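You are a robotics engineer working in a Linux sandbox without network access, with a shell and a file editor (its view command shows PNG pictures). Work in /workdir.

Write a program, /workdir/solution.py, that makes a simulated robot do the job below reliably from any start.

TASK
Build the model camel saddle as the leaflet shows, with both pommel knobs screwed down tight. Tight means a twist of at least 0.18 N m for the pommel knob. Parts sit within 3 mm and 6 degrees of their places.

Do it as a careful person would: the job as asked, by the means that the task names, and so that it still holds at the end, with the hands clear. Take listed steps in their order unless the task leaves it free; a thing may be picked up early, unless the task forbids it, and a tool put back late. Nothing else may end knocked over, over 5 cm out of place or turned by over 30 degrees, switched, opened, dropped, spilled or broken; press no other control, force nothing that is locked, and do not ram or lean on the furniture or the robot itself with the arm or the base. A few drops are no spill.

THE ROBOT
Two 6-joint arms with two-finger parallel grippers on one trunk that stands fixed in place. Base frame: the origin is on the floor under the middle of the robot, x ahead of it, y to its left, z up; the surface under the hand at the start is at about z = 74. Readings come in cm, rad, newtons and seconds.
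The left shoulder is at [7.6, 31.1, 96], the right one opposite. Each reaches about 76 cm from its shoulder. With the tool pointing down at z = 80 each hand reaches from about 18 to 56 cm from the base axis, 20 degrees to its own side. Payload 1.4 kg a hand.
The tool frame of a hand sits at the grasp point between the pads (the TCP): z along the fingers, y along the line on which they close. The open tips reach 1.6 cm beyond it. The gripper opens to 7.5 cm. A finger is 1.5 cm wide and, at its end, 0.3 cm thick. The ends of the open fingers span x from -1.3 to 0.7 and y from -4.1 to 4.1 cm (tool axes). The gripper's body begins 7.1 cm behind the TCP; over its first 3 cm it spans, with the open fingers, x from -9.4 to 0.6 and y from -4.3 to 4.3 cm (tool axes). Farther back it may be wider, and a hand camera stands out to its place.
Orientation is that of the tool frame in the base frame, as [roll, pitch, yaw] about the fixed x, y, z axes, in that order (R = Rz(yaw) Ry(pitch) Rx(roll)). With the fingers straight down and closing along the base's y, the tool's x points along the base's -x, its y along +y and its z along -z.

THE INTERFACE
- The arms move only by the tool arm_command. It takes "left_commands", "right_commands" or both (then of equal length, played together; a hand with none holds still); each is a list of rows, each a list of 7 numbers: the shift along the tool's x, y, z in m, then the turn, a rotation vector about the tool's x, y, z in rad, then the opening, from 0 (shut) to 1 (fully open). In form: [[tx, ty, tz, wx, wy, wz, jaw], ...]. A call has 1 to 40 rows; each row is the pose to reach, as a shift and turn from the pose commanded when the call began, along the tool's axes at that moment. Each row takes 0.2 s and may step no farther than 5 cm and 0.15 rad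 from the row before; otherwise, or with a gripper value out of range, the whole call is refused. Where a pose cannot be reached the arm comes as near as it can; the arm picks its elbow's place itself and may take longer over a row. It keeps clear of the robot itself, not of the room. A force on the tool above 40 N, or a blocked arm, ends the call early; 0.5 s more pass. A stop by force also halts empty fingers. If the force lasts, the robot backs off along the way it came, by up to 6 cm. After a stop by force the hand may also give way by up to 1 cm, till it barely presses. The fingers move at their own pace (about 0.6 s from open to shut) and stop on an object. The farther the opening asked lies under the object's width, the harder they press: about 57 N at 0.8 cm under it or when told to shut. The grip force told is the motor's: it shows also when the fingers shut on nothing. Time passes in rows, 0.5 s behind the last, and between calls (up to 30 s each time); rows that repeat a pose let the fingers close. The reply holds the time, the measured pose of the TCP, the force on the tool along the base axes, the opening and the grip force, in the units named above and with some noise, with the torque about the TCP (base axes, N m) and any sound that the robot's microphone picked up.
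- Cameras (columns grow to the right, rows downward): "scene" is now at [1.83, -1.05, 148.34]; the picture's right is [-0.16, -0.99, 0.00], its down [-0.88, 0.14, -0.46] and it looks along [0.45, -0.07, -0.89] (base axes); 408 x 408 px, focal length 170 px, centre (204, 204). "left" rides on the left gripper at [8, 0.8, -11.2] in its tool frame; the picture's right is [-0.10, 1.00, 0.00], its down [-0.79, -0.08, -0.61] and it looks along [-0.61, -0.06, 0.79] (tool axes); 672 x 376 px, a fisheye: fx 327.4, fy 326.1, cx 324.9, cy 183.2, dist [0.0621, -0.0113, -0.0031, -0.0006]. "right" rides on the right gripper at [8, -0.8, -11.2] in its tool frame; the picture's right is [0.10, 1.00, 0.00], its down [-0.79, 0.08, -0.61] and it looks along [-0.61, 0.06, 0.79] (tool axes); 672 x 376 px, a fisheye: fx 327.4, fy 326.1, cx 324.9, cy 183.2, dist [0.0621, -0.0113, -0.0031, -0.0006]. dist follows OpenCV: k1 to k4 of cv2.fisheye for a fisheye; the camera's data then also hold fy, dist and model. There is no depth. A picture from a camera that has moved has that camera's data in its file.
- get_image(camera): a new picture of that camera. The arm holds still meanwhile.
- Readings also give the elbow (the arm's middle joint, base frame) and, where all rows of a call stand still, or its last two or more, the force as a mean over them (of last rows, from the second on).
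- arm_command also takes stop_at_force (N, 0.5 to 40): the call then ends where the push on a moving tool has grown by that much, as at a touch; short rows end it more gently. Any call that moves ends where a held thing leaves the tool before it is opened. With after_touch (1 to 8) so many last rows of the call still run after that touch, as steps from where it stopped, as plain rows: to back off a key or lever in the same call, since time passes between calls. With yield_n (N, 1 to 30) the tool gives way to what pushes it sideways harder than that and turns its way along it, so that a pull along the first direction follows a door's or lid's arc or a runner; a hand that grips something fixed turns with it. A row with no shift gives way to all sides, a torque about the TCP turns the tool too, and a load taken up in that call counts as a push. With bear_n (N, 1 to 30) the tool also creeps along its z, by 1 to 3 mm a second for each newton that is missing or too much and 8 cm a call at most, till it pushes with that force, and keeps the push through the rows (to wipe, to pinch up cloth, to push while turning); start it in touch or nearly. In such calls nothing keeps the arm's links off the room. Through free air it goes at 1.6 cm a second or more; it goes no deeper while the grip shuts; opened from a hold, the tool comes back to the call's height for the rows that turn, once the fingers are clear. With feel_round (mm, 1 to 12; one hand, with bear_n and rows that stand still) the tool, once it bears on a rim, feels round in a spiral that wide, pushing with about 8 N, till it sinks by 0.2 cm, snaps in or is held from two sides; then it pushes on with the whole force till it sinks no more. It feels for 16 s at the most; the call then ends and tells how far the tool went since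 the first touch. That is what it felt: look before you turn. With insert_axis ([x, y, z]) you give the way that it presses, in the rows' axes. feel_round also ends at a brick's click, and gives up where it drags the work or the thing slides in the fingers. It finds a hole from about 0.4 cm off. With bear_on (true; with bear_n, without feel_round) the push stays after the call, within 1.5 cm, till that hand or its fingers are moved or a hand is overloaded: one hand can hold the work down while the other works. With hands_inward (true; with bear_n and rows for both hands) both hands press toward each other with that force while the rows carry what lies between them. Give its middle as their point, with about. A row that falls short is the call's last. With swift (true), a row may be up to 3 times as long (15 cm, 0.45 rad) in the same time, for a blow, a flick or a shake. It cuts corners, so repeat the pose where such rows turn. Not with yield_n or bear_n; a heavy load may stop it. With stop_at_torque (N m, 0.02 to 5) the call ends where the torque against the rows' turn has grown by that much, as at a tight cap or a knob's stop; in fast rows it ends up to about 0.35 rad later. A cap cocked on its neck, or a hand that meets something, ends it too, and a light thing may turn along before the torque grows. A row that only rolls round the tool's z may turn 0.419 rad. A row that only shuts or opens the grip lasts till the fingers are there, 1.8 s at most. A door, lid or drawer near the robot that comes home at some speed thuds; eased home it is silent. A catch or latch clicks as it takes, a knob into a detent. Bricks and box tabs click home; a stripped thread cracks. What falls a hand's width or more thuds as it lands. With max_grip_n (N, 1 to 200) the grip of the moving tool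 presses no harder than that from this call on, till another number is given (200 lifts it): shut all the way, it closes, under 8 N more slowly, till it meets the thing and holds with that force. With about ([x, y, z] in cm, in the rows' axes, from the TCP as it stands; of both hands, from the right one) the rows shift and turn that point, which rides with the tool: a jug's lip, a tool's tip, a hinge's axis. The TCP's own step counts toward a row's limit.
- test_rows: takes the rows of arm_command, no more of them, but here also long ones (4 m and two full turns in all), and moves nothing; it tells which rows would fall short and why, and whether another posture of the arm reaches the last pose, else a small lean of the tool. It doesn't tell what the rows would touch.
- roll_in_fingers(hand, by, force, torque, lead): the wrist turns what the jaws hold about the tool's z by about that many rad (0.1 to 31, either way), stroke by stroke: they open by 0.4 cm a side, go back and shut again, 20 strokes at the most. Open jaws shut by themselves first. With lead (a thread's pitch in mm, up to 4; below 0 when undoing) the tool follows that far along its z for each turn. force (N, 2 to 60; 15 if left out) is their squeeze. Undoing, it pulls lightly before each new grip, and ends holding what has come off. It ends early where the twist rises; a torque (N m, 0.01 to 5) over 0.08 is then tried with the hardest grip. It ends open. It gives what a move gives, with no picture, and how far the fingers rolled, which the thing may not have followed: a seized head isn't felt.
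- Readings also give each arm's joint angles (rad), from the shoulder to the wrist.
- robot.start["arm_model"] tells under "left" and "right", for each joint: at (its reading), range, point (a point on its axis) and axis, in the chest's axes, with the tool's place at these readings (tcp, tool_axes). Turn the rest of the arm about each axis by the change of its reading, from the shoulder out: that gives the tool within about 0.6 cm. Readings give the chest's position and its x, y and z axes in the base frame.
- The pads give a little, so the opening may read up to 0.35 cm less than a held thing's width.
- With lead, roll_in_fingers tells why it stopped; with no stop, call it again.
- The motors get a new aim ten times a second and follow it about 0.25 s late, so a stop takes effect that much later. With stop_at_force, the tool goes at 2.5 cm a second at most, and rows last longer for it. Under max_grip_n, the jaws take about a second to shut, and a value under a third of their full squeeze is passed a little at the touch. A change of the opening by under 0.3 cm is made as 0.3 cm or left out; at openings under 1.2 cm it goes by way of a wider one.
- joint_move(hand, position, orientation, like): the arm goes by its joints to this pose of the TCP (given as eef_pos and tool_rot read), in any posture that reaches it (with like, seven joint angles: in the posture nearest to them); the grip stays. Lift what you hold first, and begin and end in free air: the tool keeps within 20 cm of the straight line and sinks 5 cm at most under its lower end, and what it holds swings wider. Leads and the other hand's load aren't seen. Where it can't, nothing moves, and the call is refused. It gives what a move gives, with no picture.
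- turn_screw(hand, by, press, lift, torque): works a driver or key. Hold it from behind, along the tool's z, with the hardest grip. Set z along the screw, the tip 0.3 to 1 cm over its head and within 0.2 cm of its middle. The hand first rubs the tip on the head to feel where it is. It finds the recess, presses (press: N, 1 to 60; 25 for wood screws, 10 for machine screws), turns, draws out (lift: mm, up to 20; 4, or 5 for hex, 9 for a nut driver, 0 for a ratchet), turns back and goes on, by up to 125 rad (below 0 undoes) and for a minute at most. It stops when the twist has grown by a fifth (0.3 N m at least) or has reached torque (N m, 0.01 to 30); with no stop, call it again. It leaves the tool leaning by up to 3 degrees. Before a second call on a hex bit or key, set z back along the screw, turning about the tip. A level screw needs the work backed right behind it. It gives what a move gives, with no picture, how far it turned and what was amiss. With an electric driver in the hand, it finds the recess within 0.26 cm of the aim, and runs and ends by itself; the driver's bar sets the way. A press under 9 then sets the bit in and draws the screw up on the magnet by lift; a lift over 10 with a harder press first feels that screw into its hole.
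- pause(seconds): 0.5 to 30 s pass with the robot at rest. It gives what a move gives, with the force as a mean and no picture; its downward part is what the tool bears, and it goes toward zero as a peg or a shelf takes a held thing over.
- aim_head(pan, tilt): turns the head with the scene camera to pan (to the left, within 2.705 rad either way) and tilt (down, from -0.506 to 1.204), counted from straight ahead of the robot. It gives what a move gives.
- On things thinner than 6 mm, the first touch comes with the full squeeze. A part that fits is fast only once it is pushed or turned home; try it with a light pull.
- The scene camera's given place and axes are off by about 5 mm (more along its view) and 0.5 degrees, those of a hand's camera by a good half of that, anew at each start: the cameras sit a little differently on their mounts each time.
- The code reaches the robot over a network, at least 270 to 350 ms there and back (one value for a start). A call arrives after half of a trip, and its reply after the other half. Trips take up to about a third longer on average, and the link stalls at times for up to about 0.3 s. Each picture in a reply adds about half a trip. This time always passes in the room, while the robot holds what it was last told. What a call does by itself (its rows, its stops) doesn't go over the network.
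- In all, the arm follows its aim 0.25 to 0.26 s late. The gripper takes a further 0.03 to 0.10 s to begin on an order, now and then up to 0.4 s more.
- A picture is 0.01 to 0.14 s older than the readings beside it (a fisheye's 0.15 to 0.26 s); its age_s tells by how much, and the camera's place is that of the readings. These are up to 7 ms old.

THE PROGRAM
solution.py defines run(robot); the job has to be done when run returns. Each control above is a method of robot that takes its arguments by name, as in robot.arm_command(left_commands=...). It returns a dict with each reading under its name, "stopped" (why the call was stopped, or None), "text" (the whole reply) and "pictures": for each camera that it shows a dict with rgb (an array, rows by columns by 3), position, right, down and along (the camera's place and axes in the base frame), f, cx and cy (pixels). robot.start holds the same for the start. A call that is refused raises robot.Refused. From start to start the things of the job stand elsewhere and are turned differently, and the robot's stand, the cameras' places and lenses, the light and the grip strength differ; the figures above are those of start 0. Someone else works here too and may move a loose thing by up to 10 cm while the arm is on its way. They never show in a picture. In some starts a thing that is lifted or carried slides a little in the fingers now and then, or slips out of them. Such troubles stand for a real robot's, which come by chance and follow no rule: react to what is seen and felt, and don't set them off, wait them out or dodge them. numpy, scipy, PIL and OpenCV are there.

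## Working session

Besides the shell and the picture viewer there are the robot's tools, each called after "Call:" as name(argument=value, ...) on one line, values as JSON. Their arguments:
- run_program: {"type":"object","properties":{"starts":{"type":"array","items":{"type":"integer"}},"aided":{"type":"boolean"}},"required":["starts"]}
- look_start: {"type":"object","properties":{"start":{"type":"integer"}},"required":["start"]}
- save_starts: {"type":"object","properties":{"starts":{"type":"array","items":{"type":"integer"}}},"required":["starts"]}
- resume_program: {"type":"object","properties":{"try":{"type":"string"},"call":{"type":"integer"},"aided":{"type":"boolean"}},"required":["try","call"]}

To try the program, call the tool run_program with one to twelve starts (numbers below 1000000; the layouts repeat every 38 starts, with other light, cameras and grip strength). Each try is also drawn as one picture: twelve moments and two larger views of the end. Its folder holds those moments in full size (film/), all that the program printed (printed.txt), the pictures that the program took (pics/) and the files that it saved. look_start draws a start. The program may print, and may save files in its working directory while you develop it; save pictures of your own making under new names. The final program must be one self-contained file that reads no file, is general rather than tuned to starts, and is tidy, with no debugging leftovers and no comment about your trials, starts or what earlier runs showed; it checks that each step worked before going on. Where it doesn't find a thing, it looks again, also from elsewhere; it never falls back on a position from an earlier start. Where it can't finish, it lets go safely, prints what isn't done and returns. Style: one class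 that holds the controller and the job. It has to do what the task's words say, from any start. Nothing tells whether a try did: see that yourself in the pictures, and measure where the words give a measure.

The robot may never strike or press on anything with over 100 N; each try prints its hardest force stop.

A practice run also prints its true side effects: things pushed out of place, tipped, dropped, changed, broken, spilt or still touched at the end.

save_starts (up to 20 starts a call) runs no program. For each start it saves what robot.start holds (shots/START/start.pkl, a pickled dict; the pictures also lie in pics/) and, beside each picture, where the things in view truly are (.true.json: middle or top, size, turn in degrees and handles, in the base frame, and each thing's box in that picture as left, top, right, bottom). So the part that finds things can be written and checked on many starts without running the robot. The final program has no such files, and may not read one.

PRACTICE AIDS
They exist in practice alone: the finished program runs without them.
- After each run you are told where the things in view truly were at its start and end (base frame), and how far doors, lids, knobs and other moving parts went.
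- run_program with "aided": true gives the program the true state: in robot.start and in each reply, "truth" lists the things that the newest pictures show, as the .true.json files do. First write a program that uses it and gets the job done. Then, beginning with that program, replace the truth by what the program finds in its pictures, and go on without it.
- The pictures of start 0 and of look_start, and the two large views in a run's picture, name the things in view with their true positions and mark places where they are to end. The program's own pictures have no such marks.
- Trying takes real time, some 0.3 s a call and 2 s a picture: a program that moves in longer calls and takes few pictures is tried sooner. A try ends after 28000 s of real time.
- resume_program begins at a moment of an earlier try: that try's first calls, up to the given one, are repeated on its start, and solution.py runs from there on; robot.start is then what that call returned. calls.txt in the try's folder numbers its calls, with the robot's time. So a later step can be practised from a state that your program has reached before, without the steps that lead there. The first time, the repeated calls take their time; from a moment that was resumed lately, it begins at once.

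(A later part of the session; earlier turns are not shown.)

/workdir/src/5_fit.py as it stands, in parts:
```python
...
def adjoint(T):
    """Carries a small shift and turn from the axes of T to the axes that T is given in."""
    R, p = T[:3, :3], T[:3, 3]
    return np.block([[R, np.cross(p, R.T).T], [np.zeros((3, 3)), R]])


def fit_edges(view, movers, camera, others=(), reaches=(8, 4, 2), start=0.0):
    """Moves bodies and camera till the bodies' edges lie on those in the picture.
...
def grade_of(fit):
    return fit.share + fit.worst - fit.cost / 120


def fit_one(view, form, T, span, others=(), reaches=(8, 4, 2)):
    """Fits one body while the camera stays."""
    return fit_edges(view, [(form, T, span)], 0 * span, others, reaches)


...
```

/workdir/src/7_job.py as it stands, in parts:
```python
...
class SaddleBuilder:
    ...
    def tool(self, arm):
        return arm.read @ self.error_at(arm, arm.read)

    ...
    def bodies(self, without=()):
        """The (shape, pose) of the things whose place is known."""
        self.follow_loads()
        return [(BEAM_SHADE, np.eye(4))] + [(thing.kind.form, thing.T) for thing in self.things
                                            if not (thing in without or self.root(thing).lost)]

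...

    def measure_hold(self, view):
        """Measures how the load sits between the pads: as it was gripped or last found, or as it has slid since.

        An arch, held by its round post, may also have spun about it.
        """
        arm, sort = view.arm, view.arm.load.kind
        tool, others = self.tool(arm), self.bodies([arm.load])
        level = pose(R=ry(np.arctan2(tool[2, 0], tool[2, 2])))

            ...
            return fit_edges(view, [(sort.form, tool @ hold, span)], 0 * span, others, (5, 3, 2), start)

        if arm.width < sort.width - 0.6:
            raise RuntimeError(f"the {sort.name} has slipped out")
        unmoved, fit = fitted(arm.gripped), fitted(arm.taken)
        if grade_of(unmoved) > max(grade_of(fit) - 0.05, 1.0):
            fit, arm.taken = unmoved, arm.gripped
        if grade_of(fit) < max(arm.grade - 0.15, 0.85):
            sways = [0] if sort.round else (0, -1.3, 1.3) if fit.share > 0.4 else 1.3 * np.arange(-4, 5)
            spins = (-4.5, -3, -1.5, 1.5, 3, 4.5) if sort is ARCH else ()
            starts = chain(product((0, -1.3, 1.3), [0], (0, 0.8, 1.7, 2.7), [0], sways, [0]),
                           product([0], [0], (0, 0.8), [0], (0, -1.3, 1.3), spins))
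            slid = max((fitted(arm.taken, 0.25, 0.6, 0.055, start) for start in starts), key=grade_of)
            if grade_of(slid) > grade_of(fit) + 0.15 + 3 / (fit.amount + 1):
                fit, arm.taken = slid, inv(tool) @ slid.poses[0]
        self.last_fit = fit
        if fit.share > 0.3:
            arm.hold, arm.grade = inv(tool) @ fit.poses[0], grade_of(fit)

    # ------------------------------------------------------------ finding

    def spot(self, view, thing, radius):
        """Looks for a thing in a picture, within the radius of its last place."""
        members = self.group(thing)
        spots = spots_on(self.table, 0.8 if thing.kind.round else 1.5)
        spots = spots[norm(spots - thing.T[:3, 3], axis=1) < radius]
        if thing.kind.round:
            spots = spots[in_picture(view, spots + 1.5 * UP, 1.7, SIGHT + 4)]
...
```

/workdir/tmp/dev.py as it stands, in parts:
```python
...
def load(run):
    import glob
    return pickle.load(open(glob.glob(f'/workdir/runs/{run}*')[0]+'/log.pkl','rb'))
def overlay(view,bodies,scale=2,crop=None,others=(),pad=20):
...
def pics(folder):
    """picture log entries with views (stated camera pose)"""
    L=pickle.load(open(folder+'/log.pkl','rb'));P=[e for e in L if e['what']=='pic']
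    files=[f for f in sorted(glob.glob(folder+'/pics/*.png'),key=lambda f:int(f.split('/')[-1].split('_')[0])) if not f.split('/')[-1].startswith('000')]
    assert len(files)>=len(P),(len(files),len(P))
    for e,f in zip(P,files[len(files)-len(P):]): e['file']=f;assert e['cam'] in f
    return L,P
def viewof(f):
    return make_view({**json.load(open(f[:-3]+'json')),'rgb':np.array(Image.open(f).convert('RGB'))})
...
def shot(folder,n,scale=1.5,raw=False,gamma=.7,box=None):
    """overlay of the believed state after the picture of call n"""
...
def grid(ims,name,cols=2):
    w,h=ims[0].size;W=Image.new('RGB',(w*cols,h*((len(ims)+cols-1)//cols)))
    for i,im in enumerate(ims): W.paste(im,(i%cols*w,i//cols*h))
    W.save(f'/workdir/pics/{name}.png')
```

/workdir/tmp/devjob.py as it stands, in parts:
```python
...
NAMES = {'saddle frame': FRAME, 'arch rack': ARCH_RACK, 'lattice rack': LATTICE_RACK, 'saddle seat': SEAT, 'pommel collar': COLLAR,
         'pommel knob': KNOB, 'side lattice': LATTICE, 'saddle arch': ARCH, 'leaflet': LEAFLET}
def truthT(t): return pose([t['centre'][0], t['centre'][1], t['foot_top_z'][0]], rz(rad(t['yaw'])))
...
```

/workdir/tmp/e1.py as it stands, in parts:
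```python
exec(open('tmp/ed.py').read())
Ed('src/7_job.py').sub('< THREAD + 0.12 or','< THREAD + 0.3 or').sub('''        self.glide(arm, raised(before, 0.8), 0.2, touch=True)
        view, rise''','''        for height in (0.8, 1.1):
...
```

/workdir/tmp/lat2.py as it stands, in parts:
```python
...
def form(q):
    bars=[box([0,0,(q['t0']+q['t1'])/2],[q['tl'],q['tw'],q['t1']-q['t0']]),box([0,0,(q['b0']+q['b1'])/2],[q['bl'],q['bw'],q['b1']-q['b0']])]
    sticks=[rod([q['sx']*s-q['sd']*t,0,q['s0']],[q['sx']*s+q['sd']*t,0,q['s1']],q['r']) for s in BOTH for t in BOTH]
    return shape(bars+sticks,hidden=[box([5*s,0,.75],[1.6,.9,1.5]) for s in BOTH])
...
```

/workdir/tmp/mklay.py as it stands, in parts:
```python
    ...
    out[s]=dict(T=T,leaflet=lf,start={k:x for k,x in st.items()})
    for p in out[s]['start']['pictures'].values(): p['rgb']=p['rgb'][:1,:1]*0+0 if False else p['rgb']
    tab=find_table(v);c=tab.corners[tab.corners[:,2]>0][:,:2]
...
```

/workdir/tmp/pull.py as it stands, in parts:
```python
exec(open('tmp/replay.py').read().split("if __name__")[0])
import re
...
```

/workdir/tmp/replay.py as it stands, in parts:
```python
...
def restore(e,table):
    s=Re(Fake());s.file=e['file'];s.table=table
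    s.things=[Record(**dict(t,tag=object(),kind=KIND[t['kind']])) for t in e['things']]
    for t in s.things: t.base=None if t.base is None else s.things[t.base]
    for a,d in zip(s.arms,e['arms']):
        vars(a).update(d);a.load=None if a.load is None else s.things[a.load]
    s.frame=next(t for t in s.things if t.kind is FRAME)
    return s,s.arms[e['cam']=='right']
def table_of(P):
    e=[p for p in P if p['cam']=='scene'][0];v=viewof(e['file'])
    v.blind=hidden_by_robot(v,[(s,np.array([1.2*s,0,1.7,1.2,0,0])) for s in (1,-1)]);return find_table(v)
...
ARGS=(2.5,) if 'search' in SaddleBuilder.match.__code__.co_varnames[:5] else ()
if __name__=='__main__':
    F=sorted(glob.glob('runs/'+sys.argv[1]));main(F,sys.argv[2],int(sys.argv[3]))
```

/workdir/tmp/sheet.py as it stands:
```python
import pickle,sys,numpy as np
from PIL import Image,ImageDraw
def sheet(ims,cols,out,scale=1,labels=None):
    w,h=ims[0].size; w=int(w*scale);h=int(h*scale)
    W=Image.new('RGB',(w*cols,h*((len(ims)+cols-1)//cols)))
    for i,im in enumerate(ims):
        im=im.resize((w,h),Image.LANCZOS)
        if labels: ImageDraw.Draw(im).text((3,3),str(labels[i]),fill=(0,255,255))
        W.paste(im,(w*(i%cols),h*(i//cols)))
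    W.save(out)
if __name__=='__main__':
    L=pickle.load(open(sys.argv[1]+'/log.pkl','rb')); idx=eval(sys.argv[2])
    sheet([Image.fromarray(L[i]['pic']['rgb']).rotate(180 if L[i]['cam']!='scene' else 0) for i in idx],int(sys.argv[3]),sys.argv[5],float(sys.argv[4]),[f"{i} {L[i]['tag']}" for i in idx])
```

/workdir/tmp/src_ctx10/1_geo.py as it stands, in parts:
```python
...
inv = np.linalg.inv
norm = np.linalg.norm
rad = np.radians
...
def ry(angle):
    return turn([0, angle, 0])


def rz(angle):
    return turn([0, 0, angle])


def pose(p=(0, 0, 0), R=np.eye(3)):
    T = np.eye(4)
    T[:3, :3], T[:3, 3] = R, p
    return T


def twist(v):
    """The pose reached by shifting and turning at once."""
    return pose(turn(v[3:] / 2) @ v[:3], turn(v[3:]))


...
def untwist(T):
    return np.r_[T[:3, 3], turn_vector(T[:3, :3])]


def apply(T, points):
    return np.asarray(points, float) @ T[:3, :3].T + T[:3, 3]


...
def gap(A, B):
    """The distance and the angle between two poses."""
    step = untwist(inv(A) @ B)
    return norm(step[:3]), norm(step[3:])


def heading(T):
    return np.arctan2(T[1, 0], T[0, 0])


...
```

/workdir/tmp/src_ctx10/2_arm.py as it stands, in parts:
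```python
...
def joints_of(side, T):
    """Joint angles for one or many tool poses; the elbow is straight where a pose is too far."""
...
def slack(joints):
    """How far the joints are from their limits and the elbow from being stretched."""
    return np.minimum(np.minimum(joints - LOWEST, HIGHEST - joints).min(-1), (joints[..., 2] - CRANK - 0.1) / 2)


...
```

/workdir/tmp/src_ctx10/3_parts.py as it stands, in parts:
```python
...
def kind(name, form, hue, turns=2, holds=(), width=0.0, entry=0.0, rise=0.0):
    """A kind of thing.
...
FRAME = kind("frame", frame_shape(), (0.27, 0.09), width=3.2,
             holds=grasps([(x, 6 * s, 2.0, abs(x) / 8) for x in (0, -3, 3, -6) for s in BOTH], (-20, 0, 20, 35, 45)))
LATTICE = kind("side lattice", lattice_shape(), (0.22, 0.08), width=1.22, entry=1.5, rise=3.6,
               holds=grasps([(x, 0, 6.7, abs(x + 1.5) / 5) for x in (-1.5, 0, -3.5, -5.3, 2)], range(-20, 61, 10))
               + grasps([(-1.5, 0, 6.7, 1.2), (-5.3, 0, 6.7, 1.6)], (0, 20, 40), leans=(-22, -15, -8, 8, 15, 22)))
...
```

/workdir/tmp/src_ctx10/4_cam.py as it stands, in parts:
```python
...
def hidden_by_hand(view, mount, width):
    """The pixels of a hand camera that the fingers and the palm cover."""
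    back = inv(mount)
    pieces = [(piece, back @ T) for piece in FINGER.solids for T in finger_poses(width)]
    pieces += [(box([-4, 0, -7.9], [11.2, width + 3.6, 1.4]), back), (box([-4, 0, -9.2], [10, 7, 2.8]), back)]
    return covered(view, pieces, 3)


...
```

```bash
cd /workdir; for d in runs/038*; do echo == $d; grep -v "PICK\|SET DOWN\|surveyed\|calib" $d/notes.txt | sed 's/ idle.*//; s/\(truth frame [^a-z]*\).*/\1/' | cut -c1-170; done
```

```text
== runs/038_start509
[12]   match l cam [ 0.1  0.5 -0.2  1.4 -1.1  3.1] frame!!:0.49/0.16n295d0.0 rchrack!!:0.13/0.07n246d0.0 icerack:0.79/0.73n336d0.3 seat:0.84/0.84n200d0.3 1.4s
[21]   match r cam [-0.5 -0.3  0.1 -3.   1.1 -1. ] frame:0.91/0.89n327d0.5 rchrack:0.89/0.89n231d1.0 icerack:0.82/0.79n433d0.0 seat!!:0.35/0.34n309d0.0 1.5s
[31]   match r cam [-1.   0.3  0.3 -0.5  0.4 -0.2] frame:0.90/0.88n255d0.0 rchrack:0.87/0.83n170d0.0 icerack:0.78/0.77n436d0.1 seat!!:0.33/0.28n230d0.0 collar:0.91/0.87n1
[337]   hold* collar 0.88 0.87 n22 c1 [ 0.06  0.01  0.49 -0.    0.   -0.  ] true-believed [ 0.09 -0.31 -0.49] yaw -0.0 tilt 0/0.2
[403] INSERT tries 3 true-believed [ 0.25 -0.03 -0.36] yaw -0.0 tilt 1/0.3
[642]   stroke [1.3  0.46] F [0.0, -1.2, 8.6]
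[655]   stroke [0.1 0.3] F [-2.1, -1.2, 7.2]
[657]  truth frame [36.1, 6.2] 42.0  
[658] dragged [-4.7, -2.6, 0.8] [0.29, -0.22, 0.12] [38.06  5.85 74.  ]
[659]  truth frame [37.1, 6.2] 43.0  
[897]   stroke [1.  0.3] F [-0.1, -0.9, 9.2]
[908]   stroke [0.1  0.27] F [-2.7, 1.4, 5.6]
[910]  truth frame [37.1, 6.2] 42.0  
[911] dragged [-4.4, 1.3, 0.8] [0.02, -0.1, 0.08] [38.54  6.14 74.  ]
[912]  truth frame [37.2, 6.4] 42.0  
[916]  truth frame [37.2, 6.4] 42.0  
== runs/038_start608
[48]   match l cam [-0.3 -0.3  0.5  0.3  0.7 -0.2] frame!!:0.10/0.03n374d0.0 rchrack:0.90/0.84n83d0.2 seat:0.81/0.80n181d0.1 0.8s
[48]   match l cam [ 0. -0.  0. -0.  0. -0.] frame!!:0.50/0.22n348d0.0 0.1s
[48] TROUBLE look:1189 < approach:1516 < reach_round:1554 < pick:1573 < pick:2166
[50] found frame [42.3 -1.6] left moved 5.5 err 0.3
[75] TROUBLE send:1002 < send:2125 < travel:1479 < set_down:1595 < set_down:2200 < put_away:1718 < deliver:1687
[78] found frame [42.2 -1.5] right moved 3.3 err 0.4
[303]   hold* seat 0.82 0.71 n278 c7 [-0.14  0.   -0.39  0.04  7.82  0.13] true-believed [ 0.42  0.03 -0.22] yaw 0.1 tilt 8/8.4
[305]   hold* seat 0.79 0.72 n288 c23 [-0.22  0.02 -0.73  0.07 14.49  0.1 ] true-believed [0.3  0.01 0.01] yaw -0.1 tilt 11/11.0
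[307]   match r cam [-0.   0.   0.1 -0.1  0.2 -0.1] frame!!:0.37/0.24n103d0.0 rchrack:0.87/0.82n65d0.0 collar:0.90/0.86n15d0.0 0.1s
[307]   match r cam [ 0.  0.  0.  0.  0. -0.] frame!!:0.42/0.28n99d0.0 0.3s
[307]   hold* seat 0.42 0.38 n179 c28 [-0.53 -0.01 -0.88  0.02 16.7  -0.16] true-believed [0.28 0.04 0.18] yaw -0.1 tilt 11/12.2
[318]   hold* seat 0.53 0.49 n180 c0 [-0.02  0.01  0.    0.12  0.76  0.06] true-believed [ 0.19 -0.03  0.27] yaw 0.0 tilt 1/0.6
[328]   hold* seat 0.64 0.61 n80 c0 [-0.   -0.    0.16  0.    0.06 -0.02] true-believed [ 0.17 -0.04 -0.06] yaw 0.2 tilt 1/1.1
[332] INSERT tries 2 true-believed [ 0.37  0.04 -0.23] yaw -0.0 tilt 1/0.1
[660]   stroke [0.5  0.35] F [-0.8, 0.1, 9.2]
[671]   stroke [0.1  0.41] F [-1.8, -0.9, 8.9]
[673]  truth frame [29.2, 0.1] -90.0  
[674] dragged [-4.3, 0.0, 3.1] [-0.09, 0.03, 0.02] [30.57  0.07 74.  ]
[675]  truth frame [29.4, 0.0] -89.0  
[944]   stroke [0.6  0.31] F [-0.4, 2.5, 13.2]
[955]   stroke [0.1  0.33] F [-1.0, 4.3, 12.6]
[957]  truth frame [29.2, 0.0] -89.0  
[958] dragged [-3.6, 1.0, 1.8] [-0.02, -0.22, 0.09] [30.78  0.46 74.  ]
[959]  truth frame [29.6, 0.1] -90.0  
[963]  truth frame [29.6, 0.1] -90.0  
== runs/038_start609
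[260]   match r cam [ 0.  -0.   0.  -0.1  0.  -0.1] frame:0.75/0.70n459d0.0 rchrack:0.87/0.84n205d0.0 collar:0.94/0.92n13d0.0 collar!!:0.63/0.12n8d0.0 0.1s
[265]   seat 0.51 dz 0.34
[505]   pull False stayed 0.37 lifted 0.34 n42 rise 0.84 [0.9, 0.9, 0.0, 18.2]
[728]   stroke [0.6  0.35] F [-2.0, 0.3, 11.2]
[739]   stroke [0.1  0.38] F [0.1, -1.0, 7.6]
[741]  truth frame [29.2, 3.1] -89.0  
[742] dragged [-4.9, -0.7, 3.5] [-0.04, 0.07, 0.1] [30.49  2.89 74.  ]
[743]  truth frame [29.4, 3.0] -89.0  
[1025]   stroke [0.6  0.37] F [-0.5, 1.1, 11.7]
[1036]   stroke [0.1  0.31] F [-2.6, 2.9, 10.7]
[1038]  truth frame [29.4, 3.0] -89.0  
[1039] dragged [-2.6, 0.8, 0.5] [-0.06, -0.13, -0.01] [30.69  3.22 74.  ]
[1040]  truth frame [29.8, 3.2] -91.0  
[1044]  truth frame [29.8, 3.2] -91.0  
== runs/038_start613
[14]   match l cam [0.4 0.2 0.5 1.9 2.3 3.3] frame:0.86/0.81n267d0.6 rchrack:0.81/0.80n202d1.2 icerack!!:0.24/0.23n365d0.0 seat!!:0.32/0.30n240d0.0 2.1s
[24]   match r cam [-1.   0.9  0.2  3.1  2.4  0.1] frame!!:0.29/0.18n101d0.0 icerack:0.75/0.74n466d0.6 seat:0.86/0.86n240d0.3 0.3s
[84]   match l cam [ 0.1  0.2 -0.2 -0.3 -0.2  0.1] frame:0.84/0.81n68d0.0 icerack:0.67/0.66n204d0.1 seat!!:0.47/0.45n80d0.0 collar:0.81/0.72n39d0.0 collar:0.84/0.81n33d0.
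[112]   match r cam [-0.3 -0.4  0.3  0.8  0.1 -1.1] rchrack:0.66/0.50n226d0.1 icerack:0.66/0.58n374d0.2 seat!!:0.40/0.37n49d0.0 knob:0.91/0.86n14d0.1 collar:0.58/0.52n51d
[174]   hold* side lattice 0.50 0.50 n53 c4 [ 0.52  0.04 -0.4   0.11 -4.88  0.12] true-believed [-1.56 -0.12 -1.49] yaw 0.3 tilt 13/5.5
[176]   hold* side lattice 0.61 0.59 n46 c4 [ 0.59  0.02 -0.16  0.07 -5.58 -0.23] true-believed [-1.67 -0.14 -1.11] yaw 0.3 tilt 15/4.9
[189]   hold* side lattice 0.67 0.65 n45 c1 [-0.22 -0.   -0.2   0.02  0.53 -0.14] true-believed [-1.3  -0.1  -0.97] yaw -0.3 tilt 15/2.2
[198]   hold* side lattice 0.65 0.64 n47 c1 [ 0.23  0.    0.17  0.03 -2.84 -0.02] true-believed [-1.22 -0.17 -1.16] yaw 0.4 tilt 10/4.1
[207]   hold* side lattice 0.78 0.77 n60 c10 [-1.18 -0.02 -1.27 -0.03  7.4  -0.08] true-believed [-0.07 -0.13  0.06] yaw 0.4 tilt 8/6.7
[226] INSERT tries 5 true-believed [-1.62 -0.03 -1.02] yaw 0.2 tilt 20/0.4
[260]   match l cam [-0.1 -0.1  0.  -0.1  0.2  0.1] frame:0.62/0.60n411d0.0 arch:0.66/0.60n66d0.5 seat!!:0.34/0.34n78d0.0 knob:0.82/0.73n11d0.1 1.2s
[317]   match l cam [ 0.  -0.  -0.   0.2  0.4 -0.9] frame:0.67/0.54n127d0.1 seat!!:0.42/0.41n93d0.0 0.8s
[324]   match l cam [ 0.   0.  -0.  -0.1 -0.1 -0.1] frame:0.57/0.52n133d0.0 arch:0.81/0.79n53d0.4 seat!!:0.43/0.42n92d0.0 0.7s
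[386] TROUBLE send:1002 < send:2125 < travel:1479 < approach:1513 < insert:1643 < insert:2203 < deliver:1692
[391] found seat [ 48.1 -45.3] None moved 3.4 err 1.1
[412]   hold seat 0.83 0.74 n257 c10 [-0.07 -0.01 -0.28  0.07  3.96 -0.2 ] true-believed [ 0.11  0.01 -0.12] yaw 0.4 tilt 4/3.9
[514] TROUBLE move:1025 < let_go:1590 < insert:1652 < insert:2203 < deliver:1692
[772]   stroke [1.2  0.33] F [0.0, 0.2, 11.3]
[783]   stroke [0.1  0.31] F [-1.6, 1.0, 7.1]
[785]  truth frame [36.2, -6.4] -45.0  
[786] dragged [-3.6, -1.0, 1.7] [0.12, 0.0, 0.09] [37.52 -6.11 74.  ]
[787]  truth frame [36.2, -6.4] -45.0  
[1034]   stroke [1.1  0.29] F [-1.6, -0.7, 10.0]
[1045]   stroke [0.1  0.32] F [0.3, 0.0, 6.4]
[1047]  truth frame [36.0, -6.3] -46.0  
[1048] dragged [-4.1, 1.4, 0.2] [-0.04, -0.21, 0.03] [37.71 -5.57 74.  ]
[1049]  truth frame [36.5, -6.0] -48.0  
[1053]  truth frame [36.5, -6.0] -48.0  
== runs/038_start616
[267]   hold* seat 0.81 0.72 n283 c5 [ 0.3   0.01 -0.07 -0.05 -6.59 -0.02] true-believed [-0.28 -0.11 -0.1 ] yaw 0.1 tilt 5/5.6
[269]   hold* seat 0.82 0.69 n264 c3 [-0.16  0.   -0.34 -0.01 -3.98 -0.14] true-believed [-0.04 -0.05  0.02] yaw -0.2 tilt 2/1.6
[291]   hold* collar 0.86 0.86 n22 c1 [-0.17  0.02  0.2   0.01  0.   -0.  ] true-believed [ 0.26 -0.09 -0.25] yaw 0.0 tilt 0/0.2
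[294]   hold* collar 0.84 0.83 n16 c1 [ 0.14 -0.02 -0.27 -0.01 -0.    0.  ] true-believed [-0.05  0.08  0.06] yaw 0.0 tilt 1/0.3
[334]   hold* collar 0.87 0.86 n25 c2 [-0.3   0.01  0.21  0.03  0.   -0.  ] true-believed [ 0.15  0.03 -0.2 ] yaw 0.0 tilt 1/0.8
[591]   stroke [1.   0.26] F [-0.7, -1.2, 9.3]
[616]   stroke [0.4  0.38] F [-1.5, -0.5, 11.7]
[618]  truth frame [33.8, 6.2] 60.0  
[619] dragged [-4.2, -2.4, 1.1] [0.22, -0.17, 0.14] [35.85  5.85 74.  ]
[620]  truth frame [34.7, 6.2] 60.0  
[886]   stroke [1.2  0.28] F [-0.9, 0.5, 3.4]
[901]   stroke [0.2 0.3] F [-1.6, 2.0, 10.7]
[903]  truth frame [34.6, 6.2] 60.0  
[904] dragged [-3.9, -0.1, 0.7] [0.1, -0.14, 0.11] [36.14  6.07 74.  ]
[905]  truth frame [34.7, 6.3] 59.0  
[909]  truth frame [34.7, 6.3] 59.0  
== runs/038_start618
[39]   match r cam [ 0.  -0.   0.   0.   0.2 -0.2] frame!!:0.02/0.02n365d0.0 rchrack:0.90/0.88n199d0.0 icerack:0.77/0.75n213d0.0 seat:0.78/0.74n397d0.0 knob:0.79/0.66n25d
[39]   match r cam [ 0. -0.  0. -0. -0. -0.] frame!!:0.17/0.10n299d0.0 0.1s
[39] TROUBLE look:1189 < approach:1526 < reach_round:1554 < pick:1573 < pick:2166
[47] found frame [31.7 -6.8] None moved 5.0 err 0.4
[128]   hold* side lattice 0.71 0.53 n41 c2 [ 0.12  0.02 -0.37  0.   -2.29  0.16] true-believed [0.08 0.13 0.04] yaw -0.1 tilt 2/2.3
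[280]   match l cam [ 0.  -0.  -0.1  0.1  0.   0.1] frame:0.74/0.73n176d0.1 rchrack!!:0.89/0.37n50d0.0 collar:0.70/0.66n47d0.0 0.1s
[306]   hold* collar 0.83 0.79 n5 c0 [-0.01 -0.05 -0.09  0.    0.   -0.  ] true-believed [-0.01  0.02  0.07] yaw 0.0 tilt 0/0.2
[587]   stroke [0.6  0.33] F [-1.1, -0.2, 11.4]
[602]   stroke [0.1  0.28] F [-2.9, -1.3, 11.2]
[604]  truth frame [29.1, 0.2] -91.0  
[605] dragged [-5.1, 0.2, 6.7] [-0.12, 0.0, 0.02] [30.26  0.32 74.  ]
[606]  truth frame [29.1, 0.2] -91.0  
[644]   match l cam [ 0.1  0.1 -0.   0.2 -0.  -0.1] frame:0.70/0.64n242d0.1 rchrack!!:0.46/0.37n103d0.0 knob:0.90/0.89n43d0.2 0.2s
[648]   match l cam [-0.  0.  0. -0.  0. -0.] frame:0.68/0.66n185d0.0 rchrack!!:0.55/0.38n104d0.0 knob:0.80/0.77n50d0.0 0.1s
[650]   match l cam [ 0.   0.   0.   0.1 -0.1 -0. ] frame:0.64/0.64n176d0.0 rchrack!!:0.51/0.32n90d0.0 knob:0.80/0.79n51d0.0 0.1s
[652]   match l cam [ 0.   0.   0.   0.1 -0.1 -0. ] frame:0.73/0.61n124d0.0 rchrack!!:0.49/0.30n87d0.0 knob:0.66/0.55n52d0.0 0.2s
[654]   match l cam [ 0.  -0.   0.   0.  -0.1 -0. ] frame:0.70/0.54n119d0.0 rchrack!!:0.49/0.30n85d0.0 knob:0.64/0.50n52d0.0 0.1s
[656]   match l cam [-0.  -0.   0.  -0.  -0.1  0. ] frame:0.71/0.59n121d0.0 rchrack!!:0.49/0.31n85d0.0 knob:0.63/0.48n53d0.0 0.1s
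[658]   match l cam [ 0.   0.  -0.   0.  -0.1 -0.1] frame:0.70/0.56n129d0.0 rchrack!!:0.49/0.30n86d0.0 knob:0.72/0.64n52d0.0 0.1s
[876]   stroke [0.6  0.29] F [1.4, 0.4, 13.5]
[887]   stroke [0.1  0.29] F [-0.7, 2.0, 11.0]
[889]  truth frame [29.0, 0.2] -91.0  
[890] dragged [-3.1, 0.5, 1.4] [0.03, -0.13, 0.01] [30.65  0.38 74.  ]
[891]  truth frame [29.3, 0.3] -93.0  
[895]  truth frame [29.3, 0.3] -93.0  
```

```bash
cd /workdir && grep PICK runs/038_start613/notes.txt | cut -c1-120; cat > tmp/q5.py <<'E'
exec(open('tmp/dev.py').read())
d='runs/038_start613'
L,P=pics(d)
for e in P:
    if 140<e['n']<182:
        a=e['arms'][e['cam']=='right']
        if a['load'] is not None: print(e['n'],a['read'][:3,3].round(1),[(t['tilt'],t['centre']) for t in e['truth'] if t['name']=='side lattice' and norm(t['centre']-a['read'][:3,3])<8])
E
python3 tmp/q5.py
```

```text
[37] PICK r seat [ 25. -23.] at [-3.  0.] pitch 10 yaw 0 cost 1.7
[64] PICK l knob [34. -3.] at [0. 0.] pitch 0 yaw -45 cost 0.4
[89] PICK r frame [58. -3.] at [0. 6.] pitch 20 yaw 0 cost 2.3
[118] PICK r side lattice [ 40. -25.] at [-1.5  0. ] pitch 0 yaw 0 cost 0.2
[155] PICK r side lattice [ 42. -31.] at [-1.5  0. ] pitch 0 yaw 0 cost 0.2
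[226] PICK l arch [72. 10.] at [0. 0.] pitch 63 yaw -55 cost 3.2
[260] PICK l arch [52. 12.] at [0. 0.] pitch 15 yaw 0 cost 0.4
[297] PICK l arch [77. 14.] at [0. 0.] pitch 77 yaw -55 cost 3.9
[324] PICK l arch [52.  8.] at [0. 0.] pitch 30 yaw -30 cost 2.6
[362] PICK r seat [ 48. -44.] at [-3.  0.] pitch 0 yaw 0 cost 0.8
[391] PICK r seat [ 48. -45.] at [-3.  0.] pitch 0 yaw 0 cost 0.8
[429] PICK l collar [49. 21.] at [0. 0.] pitch 0 yaw -23 cost 1.0
[472] PICK l collar [41.  5.] at [0. 0.] pitch 30 yaw -113 cost 2.2
[516] PICK r knob [ 29. -36.] at [0. 0.] pitch 0 yaw -23 cost 0.3
[789] PICK l knob [40. 16.] at [0. 0.] pitch 0 yaw -45 cost 0.2
142 [31.2 -9.  84.1] [(0, [31.9, -10.6, 81.2])]
144 [31.  -9.1 83.5] [(0, [31.8, -10.7, 80.6])]
146 [31.2 -8.8 83.2] [(0, [32.1, -10.5, 80.3])]
148 [31.  -8.9 83.2] [(0, [31.9, -10.6, 80.3])]
150 [31.1 -8.8 81.6] [(0, [31.9, -10.5, 78.7])]
152 [31.1 -8.8 81.4] [(0, [32.0, -10.5, 78.6])]
171 [ 39.9 -31.9  84.8] [(1, [41.3, -31.2, 81.7])]
174 [37.3  1.8 91.4] [(13, [37.5, 0.7, 86.3])]
176 [39.2  0.1 86.2] [(15, [39.1, -0.7, 81.4])]
179 [39.7 -0.5 86.4] [(19, [39.4, -0.9, 81.7])]
181 [37.5  1.4 90. ] [(20, [37.3, 0.9, 85.1])]
```

```bash
cd /workdir && cat > tmp/q5.py <<'E'
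exec(open('tmp/dev.py').read())
d='runs/038_start613'
grid([shot(d,n,1) for n in (171,174,176,181)],'l613')
L,P=pics(d)
for e in L:
    if 505<e['n']<517 and e['what']=='send': print(e['n'],e['goal'][:3,3],e['read'][:3,3],e['force'],slack(joints_of(1,e['goal'])).round(2),joints_of(1,e['goal']))
E
python3 tmp/q5.py
```

```text
507 [ 42.25 -13.14  91.53] [ 42.32 -13.19  91.62] [3.8, -4.2, 1.4] 0.28 [-0.86  0.86  0.91  0.81 -0.01  0.1 ]
509 [ 42.27 -13.2   89.89] [ 42.29 -13.25  90.41] [-1.0, 0.1, 0.4] 0.32 [-0.86  0.86  0.97  0.74 -0.01  0.1 ]
511 [ 42.29 -13.25  90.41] [ 42.41 -13.31  90.31] [0.7, -0.4, 0.6] 0.32 [-0.86  0.85  0.98  0.74 -0.01  0.11]
512 [ 42.41 -13.29  94.48] [ 42.51 -13.36  95.02] [-0.4, 1.2, 0.4] 0.22 [-0.86  0.87  0.78  0.91 -0.01  0.11]
513 [ 42.41 -13.29  94.48] [ 42.24 -13.02  93.88] [-0.4, 1.2, -0.2] 0.22 [-0.86  0.87  0.78  0.91 -0.01  0.11]
514 [ 42.41 -13.29  94.48] [ 42.29 -13.12  93.91] [-1.0, 1.4, -0.2] 0.22 [-0.86  0.87  0.78  0.91 -0.01  0.11]
516 [ 42.28 -13.1   96.37] [ 42.11 -12.94  95.77] [-1.3, 2.1, -1.3] 0.14 [-0.86  0.92  0.61  1.05 -0.01  0.11]
```

View /workdir/pics/l613.png

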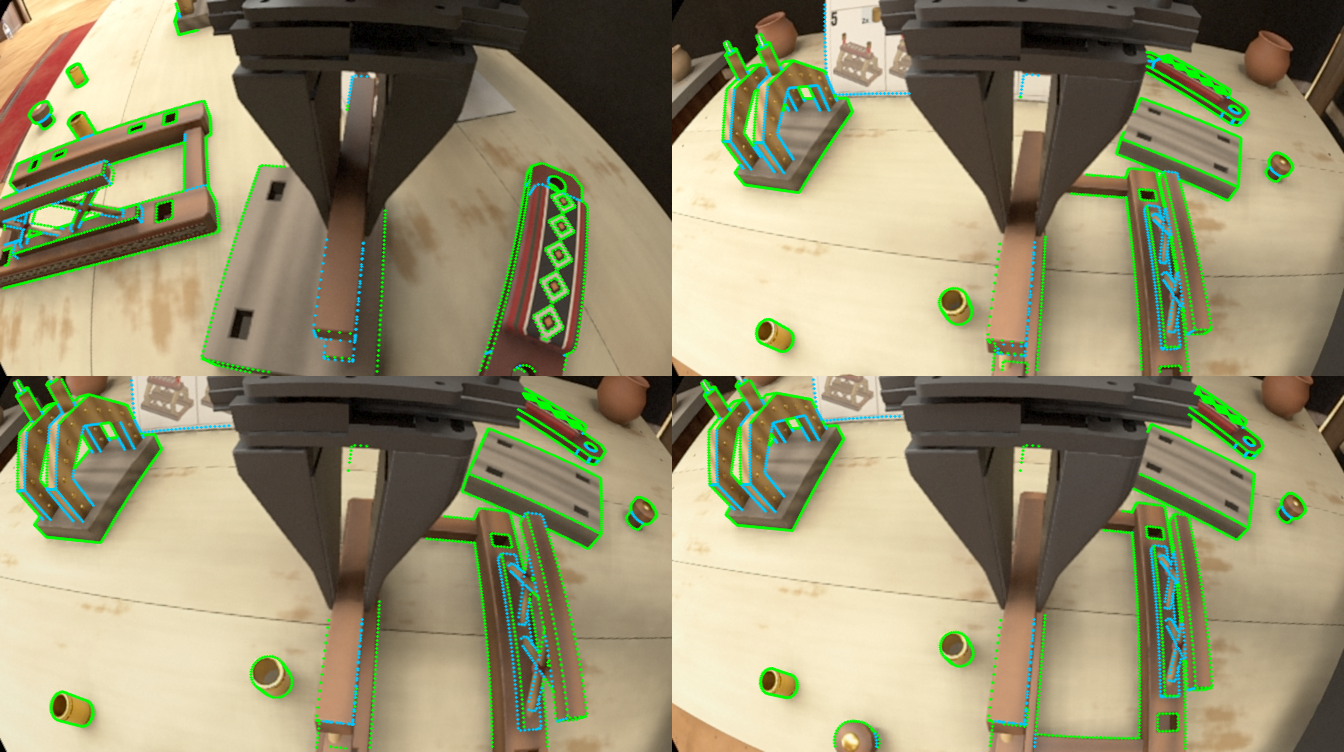

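```bash
cd /workdir && cat > tmp/hold5.py <<'E'
exec(open('tmp/replay.py').read().split("if __name__")[0])
import inspect,textwrap
src=open('src/7_job.py').read()
body=textwrap.dedent(src[src.index('    def measure_hold'):src.index('    # ------------------------------------------------------------ finding')])
exec(body.replace('measure_hold','wide').replace('if fit.share > 0.4 else','if False else'))
exec(body.replace('measure_hold','narrow'))
F=sorted(glob.glob('runs/03[368]_*'))[int(sys.argv[1])::2]
for d in F:
    L,P=pics(d);tab=table_of(P);PN={p['n']:p for p in P};cnt=0
    for i,e in enumerate(L):
        if e['what']!='hold' or e['n'] not in PN: continue
        p=PN[e['n']];prev=[x for x in L[:i] if 'things' in x][-1]
        res=[]
        for f in (narrow,wide):
            s,arm=restore(dict(prev,file=p['file'],cam=p['cam']),tab)
            if not arm.load or arm.load.kind.round: break
            v=viewof(p['file']);v.T=e['cam'];v.blind=hidden_by_hand(v,arm.mount,arm.width);v.arm=arm;v.table=tab
            g0=arm.grade;t0=time.time()
            try: f(s,v)
            except RuntimeError: break
            T=s.tool(arm)@arm.hold
            res.append((np.degrees(np.arccos(min(T[2,2],1))),grade_of(s.last_fit),s.last_fit.amount,g0))
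            if time.time()-t0<.15: break
        if len(res)==2:
            cnt+=1
            if abs(res[0][0]-res[1][0])>1:
                tr=min((t for t in p['truth'] if NAMES.get(t['name']) is arm.load.kind),key=lambda t:norm(t['centre']-T[:3,3]),default=None)
                print(d[-3:],e['n'],arm.load.kind.name,'true',tr and tr['tilt'],np.array(res).round(2).tolist(),flush=True)
E
export OMP_NUM_THREADS=1 OPENBLAS_NUM_THREADS=1; (timeout 560 python3 tmp/hold5.py 0 > tmp/o1.txt 2>&1 & timeout 560 python3 tmp/hold5.py 1 > tmp/o2.txt 2>&1; wait); cat tmp/o1.txt tmp/o2.txt | cut -c1-150 | head -50
```

```text
522 78 side lattice true 2 [[0.55, 1.24, 67.23, 1.6], [1.71, 1.28, 65.9, 1.6]]
```

```bash
cd /workdir && sed -i "s|^F=.*|F=sorted(glob.glob('runs/'+sys.argv[1]))|" tmp/hold5.py && echo "    print('done',d,cnt,flush=True)" >> tmp/hold5.py; export OMP_NUM_THREADS=1 OPENBLAS_NUM_THREADS=1; (timeout 560 python3 tmp/hold5.py '038_start61*' > tmp/o1.txt 2>&1 & timeout 560 python3 tmp/hold5.py '036_start5[56]*' > tmp/o2.txt 2>&1; wait); cat tmp/o1.txt tmp/o2.txt | cut -c1-150 | head -50
```

```text
done runs/038_start613 10
done runs/038_start616 6
done runs/038_start618 7
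done runs/036_start553 6
done runs/036_start557 11
done runs/036_start561 8
done runs/036_start563 10
done runs/036_start564 4
done runs/036_start565 7
done runs/036_start566 5
done runs/036_start567 6
done runs/036_start568 14
```

```bash
cd /workdir && cat > tmp/hold6.py <<'E'
exec(open('tmp/replay.py').read().split("if __name__")[0])
d='runs/038_start613'
L,P=pics(d);tab=table_of(P);PN={p['n']:p for p in P};ims=[]
for i,e in enumerate(L):
    if e['what']!='hold' or e['n'] not in (174,176,181): continue
    p=PN[e['n']];prev=[x for x in L[:i] if 'things' in x][-1]
    s,arm=restore(dict(prev,file=p['file'],cam=p['cam']),tab)
    v=viewof(p['file']);v.T=e['cam'];v.blind=hidden_by_hand(v,arm.mount,arm.width);v.arm=arm;v.table=tab
    tool,others=s.tool(arm),s.bodies([arm.load]);level=pose(R=ry(np.arctan2(tool[2,0],tool[2,2])));hold=arm.taken
    span=adjoint(inv(hold)@level)*[.25,.04,-.6,.004,.055,.006];R=[]
    for st in product((0,-1.3,1.3),[0],(0,.8,1.7,2.7),[0],1.3*np.arange(-7,8),[0]):
        f=fit_edges(v,[(LATTICE.form,tool@hold,span)],0*span,others,(5,3,2),st);R.append(f)
    print(e['n'],'grade',arm.grade)
    R.sort(key=lambda f:-f.share-f.worst);seen=[]
    for f in R:
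        if all(norm(f.state-g)>.8 for g in seen) and len(seen)<4:
            seen.append(f.state);print('  ',f.state.round(1),'%.2f %.2f n%.0f grade %.2f tilt %.0f'%(f.share,f.worst,f.amount,grade_of(f),np.degrees(np.arccos(f.poses[0][2,2]))))
    ims.append(overlay(v,[(LATTICE.form,R[0].poses[0])],2).crop((450,0,900,752)))
grid(ims,'l613b',3)
E
python3 tmp/hold6.py
```

```text
174 grade 1.458968573770788
   [-0.2  0.6  0.9  0.5 -1.5  0.3] 0.50 0.50 n53 grade 0.96 tilt 5
   [-0.3  0.8  2.   0.4  0.9 -0.2] 0.51 0.47 n66 grade 0.92 tilt 2
   [-1.   1.   2.2  0.4  0.3 -0. ] 0.52 0.41 n65 grade 0.87 tilt 0
   [ 0.1  0.9  1.6  0.3 -1.5 -0.1] 0.48 0.41 n57 grade 0.84 tilt 5
176 grade 0.9642081163680598
   [-0.5  0.4  0.5  0.3 -1.8 -0.7] 0.61 0.59 n46 grade 1.16 tilt 5
   [ 0.2  0.4  0.4  0.4 -1.3 -0.7] 0.57 0.55 n48 grade 1.11 tilt 3
   [-0.4  0.3 -0.1  0.4 -0.9 -0.4] 0.53 0.53 n48 grade 1.05 tilt 2
   [-0.5  0.6  1.1  0.3  0.  -0.7] 0.56 0.50 n55 grade 1.04 tilt 1
181 grade 1.1605509753276197
   [-1.5  0.3  0.8  0.2  0.7 -0.4] 0.61 0.60 n56 grade 1.18 tilt 3
   [-0.2  0.2  0.   0.2 -0.1 -0.3] 0.61 0.59 n48 grade 1.20 tilt 1
   [-0.2 -0.   0.6  0.3  1.7 -1. ] 0.60 0.55 n61 grade 1.11 tilt 6
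   [-1.7  0.2  0.2  0.2 -0.2 -0.5] 0.59 0.56 n48 grade 1.12 tilt 1
```

View /workdir/pics/l613b.png

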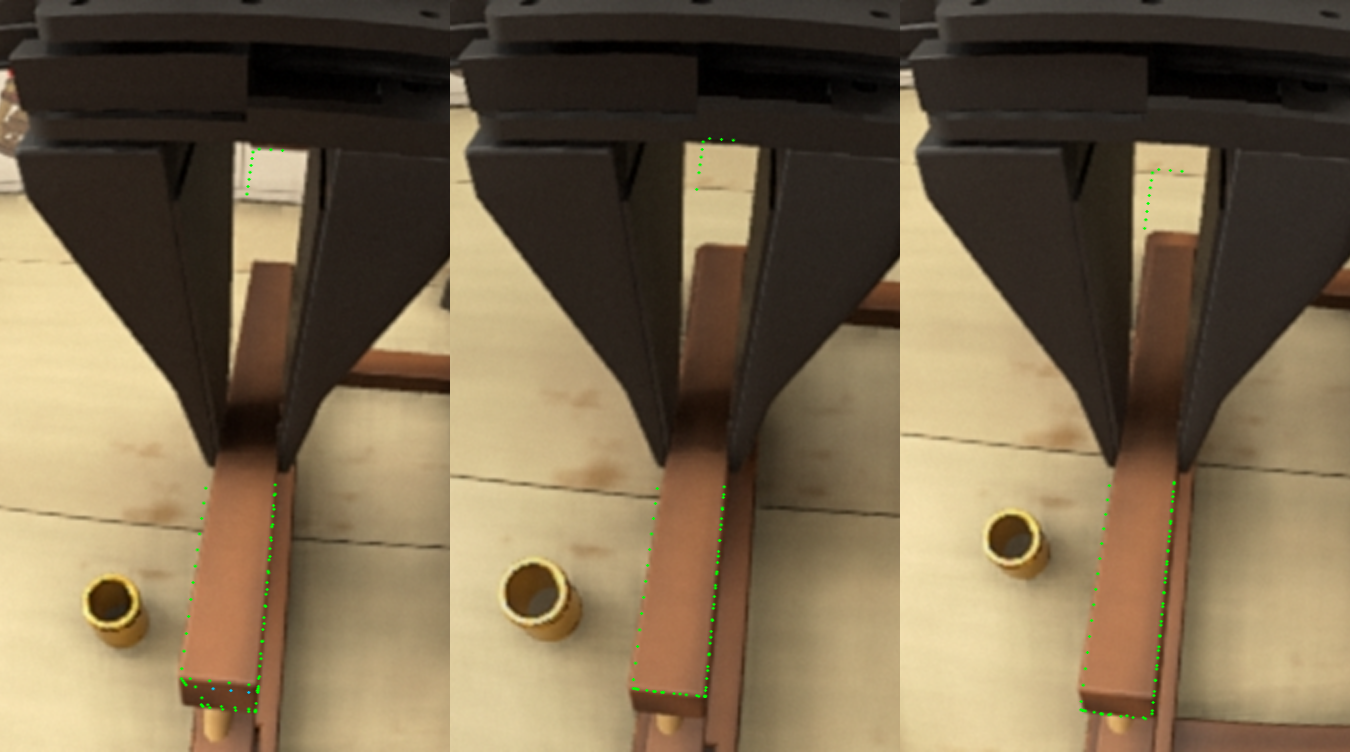

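```bash
cd /workdir && export OMP_NUM_THREADS=1; sed 's/(5,3,2),st)/(16,7,3,2),st)/; s/np.arange(-7,8)/np.arange(-4,5)/;s/<4:/<2:/' tmp/hold6.py > tmp/hold6a.py;  sed 's/product((0,-1.3,1.3)/product(1.3*np.arange(-3,4)/;s/<4:/<2:/' tmp/hold6.py > tmp/hold6b.py; (python3 tmp/hold6a.py > tmp/o1.txt & python3 tmp/hold6b.py > tmp/o2.txt; wait); cat tmp/o1.txt tmp/o2.txt
```

```text
174 grade 1.458968573770788
   [-0.2  0.6  0.9  0.5 -1.6  0.3] 0.51 0.51 n53 grade 0.98 tilt 6
   [-0.5  0.6  1.6  0.4  0.6  0.2] 0.47 0.35 n63 grade 0.78 tilt 1
176 grade 0.9642081163680598
   [-0.4  0.2  0.2  0.5 -1.2 -0.2] 0.53 0.53 n47 grade 1.05 tilt 3
   [-0.5  0.7  1.1  0.3 -0.  -0.4] 0.56 0.50 n53 grade 1.04 tilt 1
181 grade 1.1605509753276197
   [-0.2  0.1 -0.   0.2 -0.  -0.5] 0.61 0.59 n48 grade 1.19 tilt 1
   [-0.7  0.1  0.3  0.3  1.3 -0.6] 0.56 0.37 n55 grade 0.91 tilt 4
174 grade 1.458968573770788
   [-0.2  0.6  0.9  0.5 -1.5  0.3] 0.50 0.50 n53 grade 0.96 tilt 5
   [-0.3  0.8  2.   0.4  0.9 -0.2] 0.51 0.47 n66 grade 0.92 tilt 2
176 grade 0.9642081163680598
   [-0.5  0.4  0.5  0.3 -1.8 -0.7] 0.61 0.59 n46 grade 1.16 tilt 5
   [ 0.2  0.5  0.4  0.3 -1.2 -0.8] 0.58 0.56 n49 grade 1.12 tilt 3
181 grade 1.1605509753276197
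   [-1.6  0.2  0.2  0.2 -0.2 -0.5] 0.62 0.61 n48 grade 1.20 tilt 1
   [-1.5  0.3  0.8  0.2  0.7 -0.5] 0.62 0.60 n56 grade 1.19 tilt 3
```

```bash
cd /workdir && export OMP_NUM_THREADS=1; python3 - <<'E'
t=open('tmp/hold6.py').read()
t=t[:t.index('    for st in')]+'''    T=tool@arm.gripped;tr=min((t for t in p['truth'] if t['name']=='side lattice'),key=lambda t:norm(t['centre']-T[:3,3]));fr=[t for t in p['truth'] if t['name']=='saddle frame'][0]
    G=s.frame.T@inv(min(truthT(fr)@FRAME.turns,key=lambda A:gap(A,s.frame.T)[1]));c=apply(G,tr['centre'])
    for sg in (1,):
        sg=np.sign((T[:3,0]@(T[:3,3]-v.T[:3,3])))
        A=pose(c,rz(heading(T))@ry(sg*rad(tr['tilt'])))@pose(-LATTICE.form.hull.middle)
        st=np.linalg.lstsq(span,untwist(inv(tool@hold)@A),rcond=None)[0]
        f=fit_edges(v,[(LATTICE.form,tool@hold,span)],0*span,others,(5,3,2),st*[1,0,1,0,1,0])
        f2=fit_edges(v,[(LATTICE.form,A,span)],0*span,others,(10,5,3,2))
        print(st.round(1),f.state.round(1),f.share,f.worst,'| free',f2.state.round(1),f2.share,f2.worst,f2.amount)
        ims.append(overlay(v,[(LATTICE.form,f2.poses[0])],2).crop((450,0,900,752)))
grid(ims,'l613b',3)
'''
exec(t)
E
```

```text
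[-2.  -2.2  2.7  0.1  4.3  0. ] [-0.4  0.8  2.   0.5  1.  -0.1] 0.46437546787725575 0.3031051816286284 | free [-0.3  2.  -0.2  0.5  0.1 -0. ] 0.650635463577912 0.6175712526599252 68.41907003970853
[-1.8 -2.3  1.7 -1.5  4.5 -0.3] [-0.6  0.3  1.2  0.3  1.1 -1.3] 0.5377991595165231 0.3826355938599386 | free [-0.3  1.3 -0.4 -0.1  0.1  0. ] 0.6127594685259489 0.55129939075702 63.283475608713225
[-1.6 -5.4  1.   3.9  6.3  0.4] [-0.7  0.1  0.3  0.3  1.3 -0.6] 0.5636442583193281 0.36898153320331467 | free [-0.2  2.8 -0.6 -0.   0.1 -1.6] 0.628300650080666 0.5827115462088298 48.657448562526085
```

```bash
cd /workdir && python3 - <<'E'
t=open('tmp/hold5.py').read()
t=t.replace("""exec(body.replace('measure_hold','wide').replace('if fit.share > 0.4 else','if False else'))""",
'''W=body.replace('measure_hold','wide').replace('if fit.share > 0.4 else','if grade_of(fit) > max(arm.grade - 0.3, 0.85) else')
a=W.index('        return fit_edges(view');b=W.index('\\n',a)
W=W[:a]+"""        start = np.zeros(6) + start
        fit = fit_one(view, sort.form, tool @ hold @ twist(span @ start * 0.0), span, others, (5, 3, 2)) if not start.any() else fit_one(view, sort.form, tool @ hold @ twist(span @ start), span, others, (5, 3, 2))
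        fit.cost = 12 * np.log1p(norm(fit.state + start) ** 2 / 12) if start.any() else fit.cost
        return fit"""+W[b:]
exec(W)''')
t=t.replace("abs(res[0][0]-res[1][0])>1:","abs(res[0][0]-res[1][0])>1.5:").replace("F=sorted(glob.glob('runs/'+sys.argv[1]))","F=sorted(glob.glob('runs/'+sys.argv[1]))[::-1][int(sys.argv[2])::2]")
open('tmp/hold5.py','w').write(t)
E
export OMP_NUM_THREADS=1 OPENBLAS_NUM_THREADS=1; (timeout 570 python3 tmp/hold5.py '03[368]_*' 0 > tmp/o1.txt 2>&1 & timeout 570 python3 tmp/hold5.py '03[368]_*' 1 > tmp/o2.txt 2>&1; wait); cat tmp/o1.txt tmp/o2.txt | grep -c done; cat tmp/o1.txt tmp/o2.txt | grep -v done| cut -c1-150 | head -50
```

```text
30
618 128 side lattice true 2 [[2.34, 1.23, 40.96, 1.6], [4.5, 1.41, 28.84, 1.6]]
613 174 side lattice true 13 [[5.47, 0.96, 52.88, 1.46], [12.45, 1.25, 68.46, 1.46]]
613 176 side lattice true 15 [[4.86, 1.16, 45.85, 0.96], [11.29, 1.32, 34.0, 0.96]]
613 189 side lattice true 15 [[2.2, 1.32, 45.1, 1.17], [13.58, 1.52, 56.67, 1.17]]
613 198 side lattice true 10 [[4.13, 1.28, 47.38, 1.25], [5.8, 1.32, 45.4, 1.25]]
613 202 side lattice true 14 [[0.14, 1.17, 47.39, 1.42], [3.16, 1.47, 40.8, 1.42]]
535 113 side lattice true 2 [[0.54, 1.06, 48.71, 1.6], [13.37, 1.35, 28.92, 1.6]]
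504 116 side lattice true 1 [[0.57, 1.05, 50.3, 1.4], [8.16, 1.27, 23.01, 1.4]]
616 85 side lattice true 1 [[0.26, 1.18, 36.08, 1.6], [15.69, 1.47, 14.4, 1.6]]
495 256 side lattice true 2 [[0.44, 1.21, 33.6, 1.56], [6.69, 1.5, 34.8, 1.56]]
```

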